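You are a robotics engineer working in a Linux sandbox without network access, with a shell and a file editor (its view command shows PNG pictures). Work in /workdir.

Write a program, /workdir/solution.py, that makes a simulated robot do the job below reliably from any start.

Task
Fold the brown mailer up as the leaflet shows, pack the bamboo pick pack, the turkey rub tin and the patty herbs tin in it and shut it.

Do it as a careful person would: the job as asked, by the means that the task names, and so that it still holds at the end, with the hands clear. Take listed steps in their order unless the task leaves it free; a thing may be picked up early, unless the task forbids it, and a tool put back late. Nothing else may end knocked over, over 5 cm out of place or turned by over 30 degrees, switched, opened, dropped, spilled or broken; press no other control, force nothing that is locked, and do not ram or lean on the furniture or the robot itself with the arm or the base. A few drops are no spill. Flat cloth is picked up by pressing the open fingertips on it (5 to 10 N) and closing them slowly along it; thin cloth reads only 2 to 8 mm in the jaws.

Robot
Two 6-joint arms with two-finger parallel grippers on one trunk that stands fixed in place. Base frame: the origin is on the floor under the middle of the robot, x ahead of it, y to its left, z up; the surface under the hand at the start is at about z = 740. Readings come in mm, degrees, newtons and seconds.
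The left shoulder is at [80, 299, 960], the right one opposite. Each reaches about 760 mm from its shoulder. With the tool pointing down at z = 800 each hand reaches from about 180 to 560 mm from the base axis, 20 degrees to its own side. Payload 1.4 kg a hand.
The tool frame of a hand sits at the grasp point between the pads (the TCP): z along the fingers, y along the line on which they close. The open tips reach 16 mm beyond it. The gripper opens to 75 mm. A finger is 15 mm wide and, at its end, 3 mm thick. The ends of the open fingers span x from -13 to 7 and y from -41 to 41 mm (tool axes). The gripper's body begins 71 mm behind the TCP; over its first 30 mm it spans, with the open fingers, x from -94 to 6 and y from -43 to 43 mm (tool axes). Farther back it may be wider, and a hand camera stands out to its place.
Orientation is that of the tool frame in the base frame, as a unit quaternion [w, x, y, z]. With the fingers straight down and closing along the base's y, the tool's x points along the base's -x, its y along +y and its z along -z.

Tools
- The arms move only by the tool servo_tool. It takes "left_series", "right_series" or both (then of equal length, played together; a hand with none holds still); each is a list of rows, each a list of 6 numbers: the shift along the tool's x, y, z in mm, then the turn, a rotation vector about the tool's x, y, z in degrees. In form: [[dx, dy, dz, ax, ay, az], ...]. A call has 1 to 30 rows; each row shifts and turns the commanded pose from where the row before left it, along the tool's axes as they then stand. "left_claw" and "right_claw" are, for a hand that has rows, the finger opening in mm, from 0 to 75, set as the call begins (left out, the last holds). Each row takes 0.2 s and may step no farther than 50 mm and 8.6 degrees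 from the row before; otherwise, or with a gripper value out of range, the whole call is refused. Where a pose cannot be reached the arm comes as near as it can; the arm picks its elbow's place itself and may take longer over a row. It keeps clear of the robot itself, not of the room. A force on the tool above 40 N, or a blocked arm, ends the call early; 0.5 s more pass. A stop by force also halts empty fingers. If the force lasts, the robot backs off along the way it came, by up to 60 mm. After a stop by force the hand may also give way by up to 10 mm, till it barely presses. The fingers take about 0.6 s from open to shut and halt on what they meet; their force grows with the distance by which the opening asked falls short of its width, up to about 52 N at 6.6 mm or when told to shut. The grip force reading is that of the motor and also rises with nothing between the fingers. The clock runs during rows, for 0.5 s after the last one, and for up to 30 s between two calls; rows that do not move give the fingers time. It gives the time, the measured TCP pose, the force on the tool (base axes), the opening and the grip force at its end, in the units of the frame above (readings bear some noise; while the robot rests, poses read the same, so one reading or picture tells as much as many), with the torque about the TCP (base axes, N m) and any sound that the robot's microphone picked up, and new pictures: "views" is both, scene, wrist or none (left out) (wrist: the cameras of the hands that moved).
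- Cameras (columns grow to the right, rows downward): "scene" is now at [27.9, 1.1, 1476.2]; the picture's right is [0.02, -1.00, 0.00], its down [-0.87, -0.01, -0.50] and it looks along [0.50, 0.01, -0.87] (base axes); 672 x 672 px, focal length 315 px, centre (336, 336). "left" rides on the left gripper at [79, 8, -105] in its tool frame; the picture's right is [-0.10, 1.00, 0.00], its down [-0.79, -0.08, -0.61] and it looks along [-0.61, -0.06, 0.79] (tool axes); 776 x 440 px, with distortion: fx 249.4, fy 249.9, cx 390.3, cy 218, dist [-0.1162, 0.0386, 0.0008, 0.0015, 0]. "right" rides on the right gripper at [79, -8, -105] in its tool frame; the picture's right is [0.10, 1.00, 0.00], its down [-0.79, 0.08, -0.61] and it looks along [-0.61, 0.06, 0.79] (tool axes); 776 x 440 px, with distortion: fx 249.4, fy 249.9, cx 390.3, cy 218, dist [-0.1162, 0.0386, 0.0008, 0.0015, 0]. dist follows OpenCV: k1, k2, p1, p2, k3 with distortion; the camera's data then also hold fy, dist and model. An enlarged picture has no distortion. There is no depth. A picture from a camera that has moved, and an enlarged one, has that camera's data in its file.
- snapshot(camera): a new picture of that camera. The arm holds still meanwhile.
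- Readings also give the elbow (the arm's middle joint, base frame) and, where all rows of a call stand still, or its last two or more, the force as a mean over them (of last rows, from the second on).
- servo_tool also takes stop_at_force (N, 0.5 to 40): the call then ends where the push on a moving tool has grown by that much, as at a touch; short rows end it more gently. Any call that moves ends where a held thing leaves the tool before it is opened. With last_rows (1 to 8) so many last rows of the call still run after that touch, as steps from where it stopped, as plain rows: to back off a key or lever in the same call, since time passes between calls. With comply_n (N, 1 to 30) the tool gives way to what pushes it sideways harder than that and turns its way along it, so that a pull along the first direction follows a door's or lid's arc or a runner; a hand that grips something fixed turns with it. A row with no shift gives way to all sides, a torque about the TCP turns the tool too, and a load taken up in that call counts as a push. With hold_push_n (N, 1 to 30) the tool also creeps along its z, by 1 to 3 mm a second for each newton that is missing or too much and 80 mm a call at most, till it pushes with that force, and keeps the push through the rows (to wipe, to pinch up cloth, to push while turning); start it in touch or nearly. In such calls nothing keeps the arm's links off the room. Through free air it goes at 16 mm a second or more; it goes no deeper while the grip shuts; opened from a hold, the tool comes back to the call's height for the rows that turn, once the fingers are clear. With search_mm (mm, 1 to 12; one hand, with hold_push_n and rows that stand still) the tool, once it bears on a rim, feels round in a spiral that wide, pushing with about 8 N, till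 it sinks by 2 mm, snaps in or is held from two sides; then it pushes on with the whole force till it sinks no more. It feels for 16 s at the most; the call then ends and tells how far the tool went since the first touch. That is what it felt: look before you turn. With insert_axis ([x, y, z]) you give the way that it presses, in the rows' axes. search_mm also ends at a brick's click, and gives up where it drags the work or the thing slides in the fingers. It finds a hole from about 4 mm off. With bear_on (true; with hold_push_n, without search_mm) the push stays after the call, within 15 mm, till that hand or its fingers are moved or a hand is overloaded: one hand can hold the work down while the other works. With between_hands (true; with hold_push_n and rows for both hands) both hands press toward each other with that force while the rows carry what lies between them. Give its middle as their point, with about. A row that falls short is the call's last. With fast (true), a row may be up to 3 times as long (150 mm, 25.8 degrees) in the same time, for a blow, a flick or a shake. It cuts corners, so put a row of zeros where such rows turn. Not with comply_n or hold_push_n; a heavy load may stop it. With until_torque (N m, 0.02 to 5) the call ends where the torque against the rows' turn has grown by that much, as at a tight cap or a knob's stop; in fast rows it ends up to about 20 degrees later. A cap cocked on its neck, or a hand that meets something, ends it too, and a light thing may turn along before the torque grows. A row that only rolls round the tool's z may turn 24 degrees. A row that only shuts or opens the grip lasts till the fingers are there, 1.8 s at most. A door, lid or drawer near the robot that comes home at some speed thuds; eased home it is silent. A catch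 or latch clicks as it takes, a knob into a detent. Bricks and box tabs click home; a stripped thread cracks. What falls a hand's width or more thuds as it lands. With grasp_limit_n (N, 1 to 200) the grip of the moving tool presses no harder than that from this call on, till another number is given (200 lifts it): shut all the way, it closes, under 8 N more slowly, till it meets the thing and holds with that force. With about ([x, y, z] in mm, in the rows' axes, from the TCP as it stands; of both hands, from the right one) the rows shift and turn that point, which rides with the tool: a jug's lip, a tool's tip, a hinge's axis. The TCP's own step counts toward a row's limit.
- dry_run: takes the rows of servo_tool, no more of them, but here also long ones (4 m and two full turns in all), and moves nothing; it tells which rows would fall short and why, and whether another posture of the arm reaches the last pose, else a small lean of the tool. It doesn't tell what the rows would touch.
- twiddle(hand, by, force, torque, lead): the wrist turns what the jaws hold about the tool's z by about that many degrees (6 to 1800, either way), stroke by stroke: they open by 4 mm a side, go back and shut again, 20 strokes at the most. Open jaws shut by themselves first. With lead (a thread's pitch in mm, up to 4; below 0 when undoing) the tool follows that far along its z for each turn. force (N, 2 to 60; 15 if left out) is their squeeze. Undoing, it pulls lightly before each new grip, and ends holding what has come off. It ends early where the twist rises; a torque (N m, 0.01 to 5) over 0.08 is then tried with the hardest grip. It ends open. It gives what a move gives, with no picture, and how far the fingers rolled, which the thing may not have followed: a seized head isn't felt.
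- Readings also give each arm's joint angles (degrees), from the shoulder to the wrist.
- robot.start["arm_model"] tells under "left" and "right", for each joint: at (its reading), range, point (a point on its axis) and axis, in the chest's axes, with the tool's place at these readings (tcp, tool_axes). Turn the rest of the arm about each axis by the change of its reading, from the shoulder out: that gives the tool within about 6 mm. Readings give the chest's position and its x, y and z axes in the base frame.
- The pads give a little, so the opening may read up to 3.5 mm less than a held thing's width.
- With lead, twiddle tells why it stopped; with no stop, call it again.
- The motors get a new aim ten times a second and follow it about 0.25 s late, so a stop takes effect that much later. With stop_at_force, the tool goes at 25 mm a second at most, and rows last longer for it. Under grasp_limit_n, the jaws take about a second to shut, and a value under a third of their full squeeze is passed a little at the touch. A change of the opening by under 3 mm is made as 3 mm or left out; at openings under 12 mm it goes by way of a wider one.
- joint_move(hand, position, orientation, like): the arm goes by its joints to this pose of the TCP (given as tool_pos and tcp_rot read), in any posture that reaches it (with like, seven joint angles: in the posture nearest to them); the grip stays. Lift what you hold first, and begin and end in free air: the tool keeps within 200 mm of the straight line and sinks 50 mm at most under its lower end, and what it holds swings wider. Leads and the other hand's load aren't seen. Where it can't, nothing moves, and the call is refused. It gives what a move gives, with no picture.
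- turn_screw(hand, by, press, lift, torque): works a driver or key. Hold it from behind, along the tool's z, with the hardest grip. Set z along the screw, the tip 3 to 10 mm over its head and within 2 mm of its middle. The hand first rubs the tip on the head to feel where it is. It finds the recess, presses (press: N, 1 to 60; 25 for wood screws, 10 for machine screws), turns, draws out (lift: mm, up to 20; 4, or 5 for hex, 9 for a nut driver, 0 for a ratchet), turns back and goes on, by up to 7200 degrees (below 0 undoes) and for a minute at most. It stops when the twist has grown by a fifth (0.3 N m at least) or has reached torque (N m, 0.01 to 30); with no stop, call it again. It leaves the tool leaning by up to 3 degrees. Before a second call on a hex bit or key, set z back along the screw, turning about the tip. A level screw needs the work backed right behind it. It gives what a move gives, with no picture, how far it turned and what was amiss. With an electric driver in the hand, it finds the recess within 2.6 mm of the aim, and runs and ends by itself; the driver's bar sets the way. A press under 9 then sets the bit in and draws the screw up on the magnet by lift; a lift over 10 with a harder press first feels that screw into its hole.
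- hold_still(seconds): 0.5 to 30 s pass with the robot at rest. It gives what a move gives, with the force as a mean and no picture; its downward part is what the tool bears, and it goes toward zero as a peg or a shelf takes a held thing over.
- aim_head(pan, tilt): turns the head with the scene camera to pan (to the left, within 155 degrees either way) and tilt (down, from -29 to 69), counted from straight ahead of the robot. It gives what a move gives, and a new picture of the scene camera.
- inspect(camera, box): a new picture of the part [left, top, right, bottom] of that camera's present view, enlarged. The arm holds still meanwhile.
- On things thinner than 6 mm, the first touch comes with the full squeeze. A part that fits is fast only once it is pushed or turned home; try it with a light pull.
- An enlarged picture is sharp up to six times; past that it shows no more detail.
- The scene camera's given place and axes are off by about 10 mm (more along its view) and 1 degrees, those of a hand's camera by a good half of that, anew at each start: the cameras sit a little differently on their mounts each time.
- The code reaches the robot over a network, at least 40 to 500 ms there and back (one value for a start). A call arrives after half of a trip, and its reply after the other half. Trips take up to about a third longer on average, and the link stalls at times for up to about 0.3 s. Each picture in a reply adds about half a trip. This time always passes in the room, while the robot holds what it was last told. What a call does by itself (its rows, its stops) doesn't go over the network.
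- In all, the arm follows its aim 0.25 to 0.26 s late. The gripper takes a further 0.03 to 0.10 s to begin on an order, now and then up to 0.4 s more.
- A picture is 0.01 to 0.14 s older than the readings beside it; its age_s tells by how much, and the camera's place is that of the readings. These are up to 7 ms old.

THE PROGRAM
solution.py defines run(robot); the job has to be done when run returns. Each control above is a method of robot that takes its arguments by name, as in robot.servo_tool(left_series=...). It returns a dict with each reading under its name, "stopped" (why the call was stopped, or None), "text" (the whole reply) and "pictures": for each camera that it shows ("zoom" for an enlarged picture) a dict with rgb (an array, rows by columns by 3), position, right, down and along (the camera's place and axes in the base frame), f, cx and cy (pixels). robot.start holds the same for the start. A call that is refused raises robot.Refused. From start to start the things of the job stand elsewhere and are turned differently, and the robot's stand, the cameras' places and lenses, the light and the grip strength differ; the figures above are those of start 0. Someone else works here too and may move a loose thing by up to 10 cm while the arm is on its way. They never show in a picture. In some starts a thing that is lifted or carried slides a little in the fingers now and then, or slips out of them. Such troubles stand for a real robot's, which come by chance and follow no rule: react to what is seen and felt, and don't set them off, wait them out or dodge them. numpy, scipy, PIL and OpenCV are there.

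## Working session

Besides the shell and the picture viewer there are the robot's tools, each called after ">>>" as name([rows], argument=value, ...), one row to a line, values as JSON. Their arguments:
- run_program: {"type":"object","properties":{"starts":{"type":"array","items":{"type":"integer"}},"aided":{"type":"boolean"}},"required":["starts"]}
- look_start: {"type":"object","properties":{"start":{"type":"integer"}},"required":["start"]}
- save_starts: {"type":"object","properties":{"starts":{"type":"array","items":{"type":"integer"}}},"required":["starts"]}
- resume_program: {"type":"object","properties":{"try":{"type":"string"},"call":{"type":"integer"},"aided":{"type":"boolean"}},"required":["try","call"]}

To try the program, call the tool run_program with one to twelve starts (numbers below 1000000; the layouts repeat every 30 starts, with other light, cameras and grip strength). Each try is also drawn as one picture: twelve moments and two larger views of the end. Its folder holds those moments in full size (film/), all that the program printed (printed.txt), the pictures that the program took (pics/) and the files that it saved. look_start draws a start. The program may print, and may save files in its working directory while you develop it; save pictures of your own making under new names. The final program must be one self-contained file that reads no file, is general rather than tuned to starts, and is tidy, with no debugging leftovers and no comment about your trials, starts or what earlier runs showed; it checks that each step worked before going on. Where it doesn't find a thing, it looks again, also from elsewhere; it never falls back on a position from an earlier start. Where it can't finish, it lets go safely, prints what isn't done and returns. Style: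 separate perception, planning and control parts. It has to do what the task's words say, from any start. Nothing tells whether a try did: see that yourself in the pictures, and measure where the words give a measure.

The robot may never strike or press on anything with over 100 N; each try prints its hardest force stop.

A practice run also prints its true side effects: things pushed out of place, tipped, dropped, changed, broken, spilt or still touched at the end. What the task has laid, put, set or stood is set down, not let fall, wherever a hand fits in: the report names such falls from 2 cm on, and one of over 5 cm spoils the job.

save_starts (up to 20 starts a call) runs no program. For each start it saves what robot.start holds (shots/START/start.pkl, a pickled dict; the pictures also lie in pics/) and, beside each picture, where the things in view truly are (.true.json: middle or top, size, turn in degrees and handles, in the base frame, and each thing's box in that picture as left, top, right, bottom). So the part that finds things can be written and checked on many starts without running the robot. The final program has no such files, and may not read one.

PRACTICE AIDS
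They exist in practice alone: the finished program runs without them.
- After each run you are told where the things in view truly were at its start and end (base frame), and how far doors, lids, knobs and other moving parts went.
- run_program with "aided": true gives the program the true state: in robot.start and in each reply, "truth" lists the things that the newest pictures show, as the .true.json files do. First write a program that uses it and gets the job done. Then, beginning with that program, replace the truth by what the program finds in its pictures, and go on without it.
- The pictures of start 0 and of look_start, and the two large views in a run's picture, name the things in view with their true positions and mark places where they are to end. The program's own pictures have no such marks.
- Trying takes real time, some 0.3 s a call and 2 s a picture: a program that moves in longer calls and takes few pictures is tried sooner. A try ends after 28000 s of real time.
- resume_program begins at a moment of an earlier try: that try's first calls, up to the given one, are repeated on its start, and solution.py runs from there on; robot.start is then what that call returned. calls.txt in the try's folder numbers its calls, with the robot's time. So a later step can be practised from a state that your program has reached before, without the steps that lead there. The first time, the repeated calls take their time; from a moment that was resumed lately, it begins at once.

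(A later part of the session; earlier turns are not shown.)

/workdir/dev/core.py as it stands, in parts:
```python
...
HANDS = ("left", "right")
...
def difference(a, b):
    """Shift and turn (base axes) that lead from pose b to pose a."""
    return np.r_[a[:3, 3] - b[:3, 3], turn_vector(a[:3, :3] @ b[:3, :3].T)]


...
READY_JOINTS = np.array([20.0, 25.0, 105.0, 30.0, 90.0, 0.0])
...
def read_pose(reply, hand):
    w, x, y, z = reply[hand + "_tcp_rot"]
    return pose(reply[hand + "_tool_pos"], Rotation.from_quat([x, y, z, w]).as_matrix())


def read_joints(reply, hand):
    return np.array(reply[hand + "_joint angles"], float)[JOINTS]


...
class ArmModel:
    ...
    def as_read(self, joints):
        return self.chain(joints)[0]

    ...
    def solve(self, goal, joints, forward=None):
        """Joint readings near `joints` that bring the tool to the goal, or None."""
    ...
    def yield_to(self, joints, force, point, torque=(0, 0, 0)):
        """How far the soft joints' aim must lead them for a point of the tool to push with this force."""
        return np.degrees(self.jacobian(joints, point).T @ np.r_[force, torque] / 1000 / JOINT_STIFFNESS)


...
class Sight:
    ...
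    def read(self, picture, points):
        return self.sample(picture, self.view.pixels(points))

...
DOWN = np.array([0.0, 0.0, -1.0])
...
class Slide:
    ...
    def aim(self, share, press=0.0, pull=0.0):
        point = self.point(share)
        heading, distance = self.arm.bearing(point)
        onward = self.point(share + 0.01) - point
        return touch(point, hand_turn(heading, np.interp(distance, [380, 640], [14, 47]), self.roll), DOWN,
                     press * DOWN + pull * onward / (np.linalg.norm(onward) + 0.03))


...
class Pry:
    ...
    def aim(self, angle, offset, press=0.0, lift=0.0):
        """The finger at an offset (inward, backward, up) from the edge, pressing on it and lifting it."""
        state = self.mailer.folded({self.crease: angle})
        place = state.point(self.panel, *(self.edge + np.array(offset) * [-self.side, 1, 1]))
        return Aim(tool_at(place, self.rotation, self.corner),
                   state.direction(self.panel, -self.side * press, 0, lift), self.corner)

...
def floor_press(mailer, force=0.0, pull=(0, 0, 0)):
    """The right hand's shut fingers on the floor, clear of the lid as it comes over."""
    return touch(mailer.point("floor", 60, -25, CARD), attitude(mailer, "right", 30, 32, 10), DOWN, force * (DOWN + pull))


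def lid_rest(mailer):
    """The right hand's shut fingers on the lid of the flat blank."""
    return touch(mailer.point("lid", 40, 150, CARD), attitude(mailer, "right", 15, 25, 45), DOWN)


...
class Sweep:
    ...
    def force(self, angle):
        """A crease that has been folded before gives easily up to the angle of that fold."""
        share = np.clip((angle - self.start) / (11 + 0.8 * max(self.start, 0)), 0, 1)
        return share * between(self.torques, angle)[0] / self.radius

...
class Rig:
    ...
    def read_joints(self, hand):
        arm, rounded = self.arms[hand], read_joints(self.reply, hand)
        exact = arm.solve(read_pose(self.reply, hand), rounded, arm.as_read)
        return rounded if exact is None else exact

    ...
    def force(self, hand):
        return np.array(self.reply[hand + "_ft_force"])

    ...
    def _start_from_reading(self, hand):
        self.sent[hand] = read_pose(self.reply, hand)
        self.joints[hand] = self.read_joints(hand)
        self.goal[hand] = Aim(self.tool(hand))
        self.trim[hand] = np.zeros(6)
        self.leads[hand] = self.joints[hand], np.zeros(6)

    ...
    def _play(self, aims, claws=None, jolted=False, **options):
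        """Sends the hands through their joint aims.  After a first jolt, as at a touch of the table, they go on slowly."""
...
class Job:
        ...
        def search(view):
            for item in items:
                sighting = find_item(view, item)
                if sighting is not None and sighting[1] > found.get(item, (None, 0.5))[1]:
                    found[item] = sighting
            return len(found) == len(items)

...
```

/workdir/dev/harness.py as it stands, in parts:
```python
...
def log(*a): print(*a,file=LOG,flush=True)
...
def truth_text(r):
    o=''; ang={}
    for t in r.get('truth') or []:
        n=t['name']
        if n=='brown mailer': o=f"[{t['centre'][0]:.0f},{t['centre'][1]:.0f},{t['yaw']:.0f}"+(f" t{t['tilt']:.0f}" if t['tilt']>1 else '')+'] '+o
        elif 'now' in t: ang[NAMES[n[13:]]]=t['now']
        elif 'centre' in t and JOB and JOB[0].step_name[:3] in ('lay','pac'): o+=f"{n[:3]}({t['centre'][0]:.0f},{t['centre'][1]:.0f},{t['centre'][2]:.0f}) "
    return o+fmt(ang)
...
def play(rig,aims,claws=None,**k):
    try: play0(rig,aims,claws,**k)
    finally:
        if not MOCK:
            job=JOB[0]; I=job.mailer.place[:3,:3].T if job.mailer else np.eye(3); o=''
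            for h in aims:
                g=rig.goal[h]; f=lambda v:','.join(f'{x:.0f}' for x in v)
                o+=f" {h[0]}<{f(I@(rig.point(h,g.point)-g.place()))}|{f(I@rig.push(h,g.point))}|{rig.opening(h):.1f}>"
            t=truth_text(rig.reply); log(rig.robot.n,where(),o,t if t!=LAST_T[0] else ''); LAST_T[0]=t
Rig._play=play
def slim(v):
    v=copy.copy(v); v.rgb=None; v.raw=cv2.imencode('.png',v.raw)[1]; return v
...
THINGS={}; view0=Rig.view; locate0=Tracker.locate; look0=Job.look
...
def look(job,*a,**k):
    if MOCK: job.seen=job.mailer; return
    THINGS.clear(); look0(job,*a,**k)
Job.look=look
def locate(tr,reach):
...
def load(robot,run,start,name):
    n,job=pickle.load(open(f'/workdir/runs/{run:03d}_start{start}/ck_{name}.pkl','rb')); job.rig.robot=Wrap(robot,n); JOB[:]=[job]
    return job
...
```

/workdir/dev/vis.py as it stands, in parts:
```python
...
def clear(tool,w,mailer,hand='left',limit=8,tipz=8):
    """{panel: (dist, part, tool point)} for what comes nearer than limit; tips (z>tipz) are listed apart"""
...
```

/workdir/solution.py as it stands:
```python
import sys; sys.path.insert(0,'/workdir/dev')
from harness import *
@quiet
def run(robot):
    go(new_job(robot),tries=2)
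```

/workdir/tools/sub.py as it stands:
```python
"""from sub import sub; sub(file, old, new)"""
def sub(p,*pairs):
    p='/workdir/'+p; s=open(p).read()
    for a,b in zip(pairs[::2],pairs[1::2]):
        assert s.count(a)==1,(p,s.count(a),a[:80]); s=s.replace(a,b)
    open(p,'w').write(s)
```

```bash
cd /workdir && cat > /tmp/lag.py <<'E'
import sys,os,pickle,glob; sys.path.insert(0,'/workdir/dev'); os.chdir('/tmp')
import harness; from core import *
del print
np.set_printoptions(precision=1,suppress=True,linewidth=200)
for run in sorted(glob.glob('/workdir/runs/06[12]_start*')):
  for f in sorted(glob.glob(run+'/look_*.pkl')):
    d=pickle.load(open(f,'rb'))
    if 'hold' in d['where'] and 'front' not in d['where'] and d['holder'] is None and 'back and front' in d['step']:
        m=d['truth']; arm=d['arms']['right']; aim=floor_press(m) if d['grips'] else lid_rest(m)
        q=arm.solve(aim.tool,READY_JOINTS)
        st=difference(arm.as_read(q+arm.yield_to(q,10*DOWN,aim.point)),arm.as_read(q)); F=min(18,950/np.linalg.norm(st[:3]))
        dq=arm.yield_to(q,F*DOWN,aim.point); st=difference(arm.as_read(q+dq),arm.as_read(q))
        print(os.path.basename(run),f[-7:-4],'floor' if d['grips'] else 'lid  ',round(F,1),q,dq,round(np.linalg.norm(st[:3])),round(np.linalg.norm(st[3:]),1))
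E
python3 /tmp/lag.py; sed -n '/=== 8/,/=== 9/p' runs/062_start5/log.txt | sed 's/bam(.*) //' | cut -c1-200 | sed -n 12,62p
```

```text
061_start0 223 lid   15.1 [34.5 46.3 94.6  8.9 93.6 -8. ] [ 0.   5.1  3.1  7.4 -1.3  0.5] 94 15.6
061_start0 265 lid   15.0 [34.4 46.6 94.   9.2 93.5 -8.2] [ 0.   5.1  3.1  7.4 -1.3  0.5] 94 15.6
061_start0 296 floor 15.9 [ 55.4  25.5 147.8 -35.9 102.5 -20.7] [ 0.   3.8  2.5 12.1 -3.6  1.6] 95 18.6
061_start11 126 lid   12.3 [ 28.6  62.8  60.8  24.2  89.1 -14.5] [ 0.   5.   2.9  6.7 -0.5  0.4] 94 14.7
061_start11 165 floor 12.9 [ 37.8  30.1 137.2 -33.1  88.1 -33.6] [ 0.   3.7  2.5 11.4 -1.   1.3] 95 17.7
061_start5 231 lid   15.9 [29.  51.4 85.1 17.2 92.6 -7.2] [ 0.   5.5  3.2  6.3 -1.1  0.4] 94 15.1
061_start5 275 floor 16.7 [ 47.4  27.3 145.3 -31.8 100.1 -20.7] [ 0.   4.   2.5 11.6 -3.5  1.5] 94 18.3
061_start5 312 lid   18 [ 22.8  14.2 122.3  17.5  93.2  -6.2] [ 0.   4.4  3.6  7.  -1.4  0.5] 78 15.1
061_start8 116 lid   14.9 [34.4 50.1 87.1 13.7 93.  -6.9] [ 0.   5.3  3.1  6.9 -1.1  0.4] 94 15.3
061_start8 144 floor 15.6 [ 53.7  27.  144.5 -33.5 100.9 -20.3] [ 0.   3.9  2.5 11.8 -3.3  1.5] 94 18.3
061_start8 181 lid   18 [ 28.2  15.6 119.9  15.6  93.2  -6.6] [ 0.   4.7  3.8  8.2 -1.4  0.5] 87 16.8
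062_start0 146 lid   14.8 [33.9 47.5 92.3 10.  93.1 -8.9] [ 0.   5.1  3.1  7.3 -1.2  0.5] 94 15.5
062_start0 182 floor 15.8 [ 54.6  25.5 147.8 -36.  102.  -21.2] [ 0.   3.8  2.5 12.1 -3.6  1.6] 95 18.6
062_start16 181 lid   13.8 [ 28.1  66.5  54.8  32.3  88.7 -18. ] [ 0.   5.5  3.1  5.6 -0.7  0.4] 94 14.2
062_start16 218 floor 14.0 [ 38.1  32.9 132.8 -26.   88.7 -36.7] [ 0.   4.   2.5 10.8 -1.4  1.4] 94 17.5
062_start16 236 lid   13.8 [ 28.2  66.9  53.9  32.7  88.7 -18. ] [ 0.   5.5  3.1  5.6 -0.7  0.4] 94 14.2
062_start16 254 floor 13.9 [ 37.7  33.1 132.3 -25.7  88.  -37.5] [ 0.   4.   2.5 10.7 -1.3  1.4] 94 17.4
062_start2 132 lid   13.6 [ 30.   66.1  55.9  30.6  91.9 -13.3] [ 0.   5.4  3.1  5.8 -1.1  0.5] 94 14.3
062_start2 169 floor 14.1 [ 42.2  33.2 132.3 -26.4  93.9 -31.3] [ 0.   4.   2.6 10.8 -2.2  1.5] 94 17.5
062_start28 176 lid   11.6 [ 29.5  64.4  57.7  23.7  87.5 -17.8] [ 0.   4.8  2.9  7.  -0.4  0.4] 95 14.7
062_start28 215 floor 12.3 [ 38.8  30.5 135.9 -33.9  86.8 -36.9] [ 0.   3.6  2.4 11.4 -0.8  1.4] 95 17.7
062_start5 168 lid   15.5 [29.2 53.6 80.7 19.3 91.9 -8.6] [ 0.   5.5  3.2  6.2 -1.   0.4] 94 14.9
062_start5 206 floor 16.0 [ 45.6  28.4 143.2 -31.2  97.3 -23.9] [ 0.   4.   2.5 11.5 -2.9  1.5] 94 18.1
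062_start9 123 lid   12.9 [ 28.   64.6  58.2  27.6  87.1 -13.8] [ 0.   5.2  3.   6.3 -0.1  0.2] 94 14.5
062_start9 159 floor 13.3 [ 40.2  32.  133.7 -29.1  89.1 -31.6] [ 0.   3.8  2.5 11.  -1.2  1.2] 95 17.5
339 fold_side>park:1784  l<2,0,-1|-0,0,1|35.4> [426,3,-90] fe+90 F90 i+99 r+80 o+90 be+90 B88 L-12 fe-85 be-83
340 fold_side>heel:2154  r<-2,0,0|0,0,-0|2.3> [425,3,-90 t9] fe+90 F89 i+99 r+80 o+90 be+90 B88 L-12 fe-85 be-83
341 fold_side>heel:2156  r<2,1,-0|0,0,-3|2.3> [413,-15,-87 t45] fe+90 F89 i+99 r+80 o+90 be+90 B88 L-12 fe-85 be-84
342 fold_side>heel:2158  r<4,2,-0|-0,-0,-11|2.3> [422,-11,-92] fe+90 F91 i+99 r+80 o+90 be+90 B88 L-12 fe-85 be-83
345 LOOK fold_side>heel:2160 [423.5  -2.8] -90.4  F90 B88 L-11 be-84 fe-81 o-16 | off 5 a0.82  t=506 real=883
346 fold_side>roll_side_wall:2183  l<1,-0,1|-0,-0,0|0.0> [422,-11,-92] fe+90 F91 i+99 r+80 o+90 be+90 B88 o-18
347 fold_side>roll_side_wall:2184  l<2,-1,-2|-1,-0,1|0.0> r<4,1,-0|-1,-0,-11|2.3> [422,-11,-92] fe+90 F91 i+99 r+80 o+90 be+90 o-18 B88 fe-85
348 fold_side>roll_side_wall:2185  l<4,-2,-0|0,-0,1|0.0> r<2,1,0|-1,-0,-11|2.3> [422,-11,-92] i-6 fe+90 r-7 F91 i+99 r+80 o+90 w-3 o-88 be+90 fe-89
349 fold_side>roll_side_wall:2186  l<22,2,13|2,1,-2|74.8> r<1,0,0|-3,0,-10|2.3> [422,-11,-92] i-15 r-39 fe+90 F91 i+99 r+80 o+90 o-90 w-3 fe-90 be-90
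350 fold_side>roll_side_wall:2187  l<-3,-2,-4|-1,-0,-2|75.0> r<4,2,-0|-0,-0,-10|2.3> [422,-11,-92] r-98 o-89 i-38 fe-89 be-89 fe+90 F91 i+99 r+80 o+90 be+90
351 fold_side>roll_side_wall:2188  l<4,-3,-3|-1,0,-1|40.0> r<3,2,-0|-0,-0,-10|2.3> [422,-11,-92] i-53 o-89 fe-90 r-98 be-89 fe+90 F91 i+99 r+80 o+90 be+90
352 fold_side>roll_side_wall:2189  l<4,-2,-1|-1,0,-2|25.2> r<3,2,-0|-0,-0,-10|2.3> [422,-11,-92] i-62 o-89 fe-90 r-98 be-89 fe+90 F91 i+99 r+80 o+90 be+90
353 fold_side>roll_side_wall:2190  l<-1,-1,-4|-0,-0,3|8.6> r<4,2,-0|-0,-0,-10|2.3> [422,-11,-92] i-111 o-90 fe-90 r-69 be-90 fe+90 F91 i+99 r+80 o+90 be+90
354 fold_side>roll_side_wall:2192  l<-1,-2,-2|-0,0,1|8.6> r<4,2,-1|-0,-0,-10|2.9> 
355 fold_side>roll_side_wall:2195  l<-1,-3,1|0,1,-11|8.6> r<4,3,-1|-0,-0,-10|2.9> 
356 fold_side>roll_side_wall:2195  l<-2,-4,5|1,3,-19|8.6> r<4,3,-1|-0,-0,-10|2.9> 
357 fold_side>roll_side_wall:2197  l<-2,-3,-4|-0,-1,2|34.6> r<3,2,-1|-0,-0,-10|2.3> [422,-11,-92] o-90 i-107 fe-90 r-70 be-90 fe+90 F91 i+99 r+80 o+90 be+90
358 fold_side>roll_side_wall:2198  l<-2,1,-0|0,0,0|34.6> r<3,2,-1|-0,-0,-10|2.3> [422,-11,-92] r-70 fe+90 F91 i+99 r+80 o+90 i-107 o-90 fe-90 w-3 be-90
359 roll_side_wall>stand_by:1787  l<0,-0,0|0,-0,-0|34.6> [422,-11,-92] fe+90 F91 i+99 r+80 o+90 be+90 B88 L-11 fe-90 i-107
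362 LOOK fold_side>roll_side_wall:2205 [424.   -2.7] -90.5  F89 B88 L-11 be-81 fe-82 o-89 r-94 i-92 | off 1 a0.79 ERR fe--8 i--15 t=533 real=952
Trying to fold the left side wall: the tabs of the left side wall did not click home
363 let_go_of_all>let_go:1794  l<-1,-0,-0|0,0,-0|34.6> r<3,2,-1|-0,-0,-10|2.3> 
364 let_go_of_all>let_go:1799  l<-0,0,-0|-0,-0,0|34.6> r<3,2,-1|-0,-0,-10|2.3> [422,-11,-92] fe+90 F91 i+99 r+80 o+90 be+90 B88 L-11 fe-90 i-106
365 let_go_of_all>park:1784  l<1,0,-1|-0,-0,0|34.6> 
366 let_go_of_all>let_go:1794  r<-1,1,2|0,0,-1|2.3> 
367 let_go_of_all>let_go:1796  r<-2,3,4|0,0,-2|30.4> [423,-10,-91] fe+90 F91 i+99 r+80 o+90 be+90 B88 L-11 fe-90 i-106
368 let_go_of_all>let_go:1799  r<0,2,-0|0,-0,0|30.4> [423,-10,-91] r+80 fe+90 i+99 o+90 be+90 F91 L-11 B88 r-70
369 let_go_of_all>park:1784  r<1,-2,0|0,0,0|30.4> [423,-10,-91] r-70 r+80 fe-90 w-3 fe+90 o-90 o+90 i-106 i+99 be-90
372 LOOK fold_side>hold_front_wall:2094 [424.9  -2.1] -90.2  F90 B88 L-11 be-81 fe-81 o-89 r-93 i-94 | off 2 a0.85 ERR r-+23 fe--8 i--13 be--8 t=547 real=977
373 hold_front_wall>approach:1821  r<1,-2,1|-0,-0,-0|45.4> [423,-10,-91] r+80 fe+90 i+99 o+90 be+90 F91 L-11 B88 r-70
376 LOOK hold_front_wall>approach:1822 [424.7  -2.4] -90.2  F90 B88 L-11 be-81 fe-81 o-89 r-93 i-94 | off 1 a0.82 ERR r-+23 t=551 real=982
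377 fold_side>hold_front_wall:2096  r<0,-3,0|0,-0,0|45.4> [423,-10,-91] fe+90 F91 i+99 r+80 o+90 be+90 B88 L-11 fe-90 i-106
378 hold_front_wall>settle:1697  r<-1,0,-1|1,-0,1|45.4> 
379 hold_front_wall>pinch:1853  r<-0,1,-1|0,-0,1|2.3> [425,-11,-91] fe+90 F91 i+99 r+80 o+90 be+90 B88 L-11 fe-90 i-106
380 fold_side>hold_front_wall:2106  r<1,0,-1|0,-0,-3|2.3> [425,-11,-91 t4] fe+90 F90 i+99 r+80 o+90 be+90 B88 L-11 fe-90 i-106
381 hold_front_wall>carry_to:2115  r<4,2,-2|-0,-0,-9|2.3> [423,-11,-92 t4] fe+90 F90 i+99 r+80 o+90 be+90 B88 L-11 fe-90 i-106
384 LOOK hold_front_wall>carry_to:2116 [424.2  -2.6] -90.4  F85 B87 L-7 be-82 fe-82 o-89 r-94 i-96 | off 6 a0.80 ERR F-5 L+4 fe--8 i--10 [ 0.   0.  -3.6  0.1  3.6  0. ] t=560 real=998
385 fold_side>roll_side_wall:2183  l<1,-0,-1|-1,-0,1|0.0> [423,-11,-92 t3] fe+90 F90 i+99 r+80 o+90 w-3 be+90 r-70 o-90 i-106 fe-90
386 fold_side>roll_side_wall:2184  l<0,-1,-2|-1,-0,1|0.0> r<4,2,-2|-0,-0,-9|2.3> [423,-11,-92 t3] fe+90 r-70 F90 w-3 i+99 r+80 o+90 i-106 o-90 be-90 fe-90
387 fold_side>roll_side_wall:2185  l<1,1,0|-0,0,-0|0.0> r<4,1,-2|-0,-0,-9|2.3> [423,-11,-92 t3] fe+90 r-70 w-3 F90 i+99 r+80 o+90 i-106 o-90 be-90 be+90
388 fold_side>roll_side_wall:2186  l<26,-3,9|0,-0,-0|75.0> r<1,1,-1|-3,-0,-9|2.3> [422,-11,-92 t3] r-70 fe+90 i-106 F90 o-90 i+99 r+80 o+90 fe-90 be-90 w-3
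389 fold_side>roll_side_wall:2187  l<-13,-15,-14|0,0,-0|75.0> r<3,2,-2|0,-0,-9|2.3> [422,-11,-92 t3] fe-90 o-90 i-105 r-70 fe+90 be-90 F89 i+99 r+80 o+90 be+90
390 fold_side>roll_side_wall:2188  l<-7,-13,-10|0,0,-0|40.0> r<3,2,-2|0,-0,-9|2.3> 
391 fold_side>roll_side_wall:2189  l<-1,-8,-6|-1,0,-0|25.0> r<3,2,-2|0,-0,-9|2.3> [422,-11,-92 t3] o-89 i-98 fe-90 r-72 be-89 fe+90 F89 i+99 r+80 o+90 be+90
392 fold_side>roll_side_wall:2190  l<-3,-7,-10|-1,-1,6|8.5> r<3,1,-2|0,-0,-9|2.3> [422,-10,-92 t3] o-90 i-105 fe-90 r-75 be-90 fe+90 F89 i+99 r+80 o+90 be+90
393 fold_side>roll_side_wall:2192  l<-2,-8,-9|-1,-1,3|9.2> r<3,2,-2|0,-0,-9|2.9> 
394 fold_side>roll_side_wall:2195  l<-2,-10,-9|-1,-0,-6|9.4> r<3,2,-2|0,-0,-9|2.9> [422,-10,-91] o-90 i-102 fe-90 r-78 be-90 fe+90 F87 i+99 r+80 o+90 be+90
  sound 395 click, click
395 fold_side>roll_side_wall:2195  l<-4,-13,-12|-1,-1,-10|9.4> r<3,2,-2|0,-0,-9|2.9> [422,-10,-91] o-90 i-100 fe-90 fe+90 r-80 be-90 F87 i+99 r+80 o+90 be+90
396 fold_side>roll_side_wall:2197  l<-1,-2,-2|0,-0,0|35.4> r<3,2,-2|0,-0,-9|2.3> [422,-10,-91 t2] i-99 o-90 fe-90 r-80 be-90 fe+90 F88 i+99 r+80 o+90 be+90
397 fold_side>roll_side_wall:2198  l<-1,1,-1|-0,-0,0|35.4> r<3,1,-2|0,-0,-9|2.3> [422,-10,-91 t2] r-80 fe+90 F88 i+99 r+80 i-99 o+90 o-90 w-3 fe-90 be-90
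```

```bash
cd /workdir && cat > /tmp/side.py <<'E'
import re,glob,sys
for f in sorted(glob.glob('/workdir/runs/%s_start*/log.txt'%sys.argv[1])):
    L=open(f).read().split('\n'); out=''; side=''; k=0
    for l in L:
        if l.startswith('=== 7'): side='+'
        if l.startswith('=== 8'): side='-'
        if 'sound' in l and side and 'click' in l: out+=' CLICK'
        if 'LOOK' in l and 'roll_side' in l: print(f.split('/')[-2][4:],side,out); out=''; k=0
        elif 'roll_side_wall:' in l:
            k+=1
            if k<7: continue
            m=re.search(r' [lr]<([^|]*)\|([^|]*)\|([^>]*)>',l); g=lambda n:(re.search(' '+n+re.escape(side)+r'(-?\d+)',l) or [0,''])[1]
            if k<13: out+=f" |z{m[1].split(',')[2]} f{m[2].split(',')[2]} w{m[3]} {g('r')}/{g('i')}"
E
python3 /tmp/side.py '06[12]'
```

```text
start11 +  |z-2 f-1 w25.2 95/66 |z-5 f3 w8.3 70/110 |z-4 f1 w9.2 / CLICK |z-3 f-9 w9.4 80/100 |z-3 f1 w35.4 80/100 |z-2 f1 w35.4 80/100
start11 -  |z-3 f-1 w25.3 98/63 |z-6 f4 w8.5 73/108 |z-4 f2 w9.2 73/107 CLICK |z-4 f-8 w9.4 80/100 |z-0 f0 w35.4 80/99 |z-2 f1 w35.4 80/99
start0 +  |z1 f-2 w25.2 97/63 |z-2 f2 w8.4 69/111 |z-0 f-1 w9.1 / |z1 f-11 w9.5 80/100 CLICK |z-11 f-10 w9.3 81/99 |z-2 f2 w35.3 81/98
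start0 -  |z-0 f-2 w25.1 98/63 |z-4 f4 w8.5 74/106 |z-3 f1 w9.2 / CLICK |z-1 f-10 w9.3 81/100 |z1 f-1 w35.4 80/99 |z-1 f0 w35.4 80/99
start2 +  |z1 f-2 w25.3 97/63 |z-3 f3 w8.6 70/110 |z-1 f1 w9.0 / CLICK |z1 f-10 w9.3 81/99 |z-5 f2 w35.5 81/98 |z-2 f1 w35.5 81/98
start2 -  |z4 f-4 w25.3 92/68 |z0 f1 w8.6 70/110 |z2 f-2 w9.0 70/110 CLICK |z5 f-13 w9.6 80/100 |z1 f-2 w35.5 80/100 |z3 f-1 w35.5 80/100
start28 +  |z-1 f-2 w25.2 87/75 |z-4 f3 w8.4 70/110 |z-3 f1 w9.1 70/110 |z-0 f-10 w9.1 / CLICK |z-9 f-11 w9.4 81/100 |z-3 f1 w35.3 80/99
start28 -  |z1 f-3 w25.2 99/61 |z-2 f2 w8.4 70/110 |z-1 f-0 w9.1 / CLICK |z1 f-11 w9.4 81/100 |z4 f-2 w35.3 81/99 |z-0 f0 w35.3 81/99
start5 +  |z2 f-3 w25.2 97/62 |z-2 f2 w8.5 70/110 |z0 f-0 w9.1 / CLICK |z1 f-11 w9.5 80/100 |z-0 f-0 w35.5 80/99 |z-1 f1 w35.5 80/99
start5 -  |z-1 f-2 w25.2 98/62 |z-4 f3 w8.6 69/111 |z-2 f1 w8.6 / |z1 f-11 w8.6 / |z5 f-19 w8.6 / |z-4 f2 w34.6 70/107
start5 -  |z-6 f-0 w25.0 72/98 |z-10 f6 w8.5 75/105 |z-9 f3 w9.2 / |z-9 f-6 w9.4 78/102 CLICK |z-12 f-10 w9.4 80/100 |z-2 f0 w35.4 80/99
start9 +  |z2 f-3 w24.8 94/65 |z-2 f1 w8.4 70/111 |z-0 f-1 w9.0 70/110 CLICK |z1 f-11 w9.4 81/100 |z2 f-2 w35.4 80/99 |z-0 f-0 w35.4 80/99
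start9 -  |z2 f-3 w23.8 98/63 |z-2 f2 w8.4 72/108 |z-1 f-0 w9.2 / CLICK |z0 f-10 w9.4 81/100 |z0 f-0 w35.4 81/99 |z-0 f0 w35.4 81/99
```

```bash
cd /workdir && python3 - <<'E'
import sys; sys.path.insert(0,'tools')
from sub import sub
sub('dev/harness.py',
'''            t=truth_text(rig.reply); log(''','''            light(job)
            t=truth_text(rig.reply); log(''',
'''def slim(v):''','''RIG_KEYS=('sent','goal','joints','trim','leads'); JOB_KEYS=('mailer','seen','holder','grips','seats','places','latched','step_name')
def light(job):
    with open('light.pkl','ab') as f: pickle.dump((job.rig.robot.n,{k:getattr(job.rig,k) for k in RIG_KEYS},{k:getattr(job,k) for k in JOB_KEYS}),f)
def load_at(robot,run,start,step,call):
    """State right after a moving call (or a look) of an earlier try."""
    job=load(robot,run,start,step); f=open(f'/workdir/runs/{run:03d}_start{start}/light.pkl','rb'); got=None
    try:
        while True:
            r=pickle.load(f)
            if r[0]<=call: got=r
    except EOFError: pass
    job.rig.__dict__.update(got[1]); job.__dict__.update(got[2]); job.rig.robot.n=call; job.rig.reply=robot.start
    return job
def slim(v):''',
'''    THINGS.clear(); look0(job,*a,**k)
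''','''    THINGS.clear(); look0(job,*a,**k); light(job)
''')
E
cat > solution.py <<'E'
import sys; sys.path.insert(0,'/workdir/dev')
from harness import *
@quiet
def run(robot):
    job=load(robot,62,16,4); rig=job.rig; rig.reply=robot.start; h='right'
    for k in HANDS: rig._start_from_reading(k)
    base=read_pose(rig.reply,h); q0=rig.read_joints(h); arm=rig.arms[h]
    def ramp(name,dq,steps):
        rig._start_from_reading(h)
        for s in steps:
            sent=arm.as_read(q0+s*dq)
            try: rig._play({h:[q0+s*dq]*2})
            except Trouble as t: log('BLOCK',name,s,str(t)[20:60]); break
            d=difference(rig.sent[h],read_pose(rig.reply,h)); log('LAG',name,s,rig.leads[h][0]-rig.read_joints(h),round(np.linalg.norm(d[:3])),round(np.linalg.norm(d[3:]),1),rig.force(h))
        rig._play({h:[q0]*2})
    dq=arm.yield_to(q0,DOWN,np.array([0,0,16.]))
    ramp('slow',dq,[6,10,12,13,14,15,16,17,18,19,20,22])
    ramp('fast12',dq,[12]); ramp('fast14',dq,[14]); ramp('fast13',dq,[13])
E
```

```text
(no output)
```

>>> resume_program(try="062_start16", call=222)

```text
start 16: the program ran to its end; ended at 371 s after 15 calls; force stops 0; side effects: kit left dust is still touched; picture: runs/063_start16/film.png
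truly, at the start (base frame, mm): brown mailer middle [481.0, -12.0, 741.0], turned 70.0 degrees; bamboo pick pack middle [376.0, -341.0, 749.0], turned -5.0 degrees; brown mailer inside top [478.0, -10.0, 743.0], turned 70.0 degrees; turkey rub tin middle [533.0, 299.0, 750.0], turned 92.0 degrees; patty herbs tin middle [439.0, 298.0, 750.0], turned -61.0 degrees; brown mailer left back ear middle [360.0, -96.0, 741.0], turned to 0.0 degrees (shut 90.0, open 0.0); brown mailer left lid wing middle [280.0, -57.0, 741.0], turned to 0.0 degrees (shut 90.0, open 0.0); brown mailer left wall top middle [426.0, -167.0, 741.0], turned to 0.0 degrees (shut 90.0, open 0.0); brown mailer left inner wall middle [415.0, -199.0, 741.0], turned to 0.0 degrees (shut 90.0, open 0.0); brown mailer left outer wall middle [438.0, -134.0, 741.0], turned to -0.0 degrees (shut 90.0, open 0.0); brown mailer lid middle [317.0, 47.0, 741.0], turned to -0.0 degrees (shut 90.0, open 0.0); brown mailer back wall middle [398.0, 18.0, 741.0], turned to -0.0 degrees (shut 90.0, open 0.0); brown mailer tuck flap middle [239.0, 75.0, 741.0], turned to -0.0 degrees (shut 90.0, open 0.0); brown mailer left front ear middle [523.0, -154.0, 741.0], turned to -0.0 degrees (shut 90.0, open 0.0); brown mailer front wall middle [564.0, -41.0, 741.0], turned to 0.0 degrees (shut 90.0, open 0.0); brown mailer right lid wing middle [354.0, 151.0, 741.0], turned to 0.0 degrees (shut 90.0, open 0.0)
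truly, at the end (base frame, mm): brown mailer middle [417.0, -2.0, 742.0], turned -88.0 degrees; brown mailer inside top [421.0, -1.0, 743.0], turned -88.0 degrees; turkey rub tin middle [502.0, 392.0, 750.0], turned 104.0 degrees; patty herbs tin middle [413.0, 390.0, 750.0], turned -47.0 degrees; brown mailer left lid wing middle [588.0, 109.0, 757.0], turned to 41.0 degrees (shut 90.0, open 0.0); brown mailer right outer wall middle [421.0, -131.0, 741.0], turned to 0.0 degrees (shut 90.0, open 0.0); brown mailer front wall middle [329.0, -5.0, 742.0], turned to 0.0 degrees (shut 90.0, open 0.0); brown mailer right front ear middle [334.0, -124.0, 742.0], turned to 0.0 degrees (shut 90.0, open 0.0); brown mailer left back ear middle [499.0, 121.0, 742.0], turned to 0.1 degrees (shut 90.0, open 0.0); brown mailer right wall top middle [423.0, -166.0, 742.0], turned to 0.1 degrees (shut 90.0, open 0.0); brown mailer lid middle [591.0, 5.0, 742.0], turned to -0.1 degrees (shut 90.0, open 0.0); brown mailer back wall middle [505.0, 2.0, 742.0], turned to 0.1 degrees (shut 90.0, open 0.0); brown mailer right back ear middle [508.0, -118.0, 742.0], turned to 0.0 degrees (shut 90.0, open 0.0); brown mailer right inner wall middle [424.0, -201.0, 742.0], turned to 0.0 degrees (shut 90.0, open 0.0); brown mailer tuck flap middle [674.0, 8.0, 742.0], turned to 0.1 degrees (shut 90.0, open 0.0); brown mailer left outer wall middle [412.0, 128.0, 742.0], turned to 0.0 degrees (shut 90.0, open 0.0)
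truly, parts that move: brown mailer left back ear turns from 90 (shut) to 0 (open) degrees: 0 at the start, 0 to 0.1 on the way, 0.1 at the end; brown mailer left lid wing turns from 90 (shut) to 0 (open) degrees: 0 at the start, 0 to 47.2 on the way, 41 at the end; brown mailer left wall top turns from 90 (shut) to 0 (open) degrees: 0 at the start, 0 to 0.2 on the way, 0.1 at the end; brown mailer left inner wall turns from 90 (shut) to 0 (open) degrees: 0 at the start, 0 to 0 on the way, 0 at the end; brown mailer left outer wall turns from 90 (shut) to 0 (open) degrees: -0 at the start, -0 to -0 on the way, 0 at the end; brown mailer lid turns from 90 (shut) to 0 (open) degrees: -0 at the start, -0.2 to -0 on the way, -0.1 at the end; brown mailer back wall turns from 90 (shut) to 0 (open) degrees: -0 at the start, -0 to 0.2 on the way, 0.1 at the end; brown mailer tuck flap turns from 90 (shut) to 0 (open) degrees: -0 at the start, -0 to 0.1 on the way, 0.1 at the end
```

```bash
cd /workdir && grep "LAG\|BLOCK" runs/063_start16/log.txt
```

```text
LAG slow 6 [ 0.   1.7  1.1  4.4 -0.3  0.7] 44 7.8 [1.1 1.  4.7]
LAG slow 10 [-0.   2.8  1.8  7.5 -0.5  1.2] 71 12.8 [ 0.1 -0.1 11.5]
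LAG slow 12 [ 0.2  3.4  2.1  8.9 -0.7  1.4] 83 15.1 [ 1.7  1.1 10.2]
LAG slow 13 [-0.1  3.7  2.  10.1 -0.8  1.5] 89 16.5 [ 1.7  0.2 12. ]
LAG slow 14 [-0.1  4.   2.1 11.2 -1.   1.4] 96 18.0 [ 2.3  0.  12.8]
LAG slow 15 [-0.   4.3  2.3 11.7 -1.1  1.6] 102 19.0 [-0.5 -0.2 14. ]
BLOCK slow 16  (stopped in row 2 (right hand): the arm
LAG fast12 12 [-0.1  3.6  2.   8.8 -1.   0.9] 82 15.0 [4.2 1.8 8.2]
LAG fast14 14 [ 0.1  4.2  2.5  9.7 -1.1  1.3] 95 17.1 [-1.2 -1.4 14.5]
LAG fast13 13 [-0.5  3.9  2.5  8.7 -1.7  0.9] 89 15.8 [-1.6 -0.8 13.8]
```

```bash
cd /workdir && for s in 5 2 0 28 9; do echo "# $s"; grep "pry_wing:19\(57\|59\|61\|63\)" runs/062_start$s/log.txt | sed 's/take_flat_wing>pry_wing:19//; s/ r<[^>]*>//; s/\[.*\]//' | awk '{$1=$2="";printf "%s", $0} NR%4==0{print ""}'; done; grep -h "ERR" runs/062_start*/log.txt | sed 's/.*LOOK \([^ ]*\) .*ERR/\1 ERR/; s/ t=.*//' | sort | awk '{k=$1; $1=$2=""; a[k]=a[k] " ;" $0} END{for(k in a) print k, a[k]}' | sort | cut -c1-330
```

```text
# 5
  l<-2,1,3|0,0,-1|30.2>  l<2,-1,1|5,0,-3|30.6>  l<-5,0,-4|6,-1,-1|30.6> w-34  l<-2,2,-1|-0,-1,1|30.2> w-12
  l<0,2,3|0,0,-1|30.2> w-9  l<2,-1,0|5,0,-3|30.6>  l<9,-1,-2|4,-1,-1|30.3> w-56  l<-1,1,-2|0,-0,1|30.2> w-26
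# 2
  l<-3,3,4|1,1,-2|30.7>  l<3,-1,1|5,0,-3|31.0>  l<-7,-0,-7|5,-1,-0|31.0> w-31  l<-3,0,-3|1,-0,1|30.7> w-10
  l<-1,2,4|1,1,-1|30.7> w-9  l<4,-1,0|4,0,-3|31.0>  l<11,-1,1|4,0,-2|30.7> w-60  l<-1,-0,-2|0,0,0|30.7> w-27
# 0
  l<-2,1,5|1,1,-3|30.0>  l<2,-0,-0|5,0,-3|30.4>  l<-8,-0,-7|6,-1,0|30.5> w-31  l<-3,2,-2|1,-0,1|30.0> w-10
  l<-7,3,4|1,1,-2|30.1> w-8  l<8,-2,1|4,0,-3|30.2>  l<5,-1,-4|4,-1,-0|30.2> w-51  l<-1,1,-3|0,-0,1|30.0> w-23
# 28
  l<-8,-1,4|2,2,-3|29.7>  l<8,-3,1|4,0,-3|30.1>  l<-7,-0,-6|6,-1,-0|30.1> w-30  l<-3,2,-2|1,0,0|29.7> w-10
  l<-7,2,5|1,1,-3|29.7> w-8  l<9,-3,0|4,0,-3|30.1>  l<12,-1,3|4,0,-2|29.7> w-59  l<-0,0,1|0,-0,-0|29.7> w-28
# 9
  l<-7,2,4|1,1,-1|30.0>  l<5,-1,1|5,-0,-3|30.4>  l<-9,-0,-10|5,-2,1|30.4> w-28  l<-3,1,-2|1,-0,1|30.0> w-9
  l<-0,1,4|0,0,-1|30.0>  l<1,-1,0|5,0,-3|30.4>  l<11,-2,-2|4,-1,-1|30.2> w-58  l<-1,-1,-4|-0,-1,1|30.0> w-26
fold_ears>carry_to:2116  ;  fe--4 ;  fe--4
fold_ears>fold_ear:2134  ;  be++12 ;  be++12 ;  be++12 ;  be++12 ;  be++12 ;  be++12 ;  be++14 ;  be++14 ;  be++9 ;  be++9 ;  fe--4 ;  fe--4 ;  fe--4 ;  fe--4 ;  fe--5 ;  fe--5
fold_long_walls>offer_front_wall:2046  ;  w-+5
fold_long_walls>overfold_back_wall:2021  ;  w-+4 ;  w-+5 ;  w-+6 ;  w-+7
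fold_long_walls>raise_front_wall:2066  ;  be++12 ;  be++13 ;  be++13 ;  be++14 ;  be++9
fold_side>heel:2160  ;  fe--5
fold_side>hold_front_wall:2094  ;  r-+23 fe--8 i--13 be--8
fold_side>pull_back_wall_up:2176  ;  fe--6
fold_side>roll_side_wall:2205  ;  [ 0.1 0.4 -2.4 0.2 2.2 -0.2] ;  fe--6 ;  fe--8 i--15
hold>approach:1822  ;  F-4 ;  w-+22
hold_front_wall>approach:1822  ;  be++13 ;  be++14 ;  be++9 ;  fe--4 be++12 ;  fe--4 be++12 ;  fe--5 ;  r-+23
hold_front_wall>carry_to:2116  ;  F-5 L+4 fe--8 i--10 [ 0. 0. -3.6 0.1 3.6 0. ]
shut:2419  ;  w++4 ;  w++4 w--17 ;  w++5 ;  w--18
shut>fold_wing:2357  ;  T-5 ;  T-5
shut>lower_lid:2375  ;  w++4 ;  w++4 w-+4
shut>press_lid_home:2398  ;  T+4 w--18 ;  w++13 ;  w++4 ;  w--18
shut>tuck_in:2388  ;  T+7 w--17 ;  w++4 ;  w++4 w--18 ;  w++5
take_flat_wing>hold:1836  ;  w-+21
```

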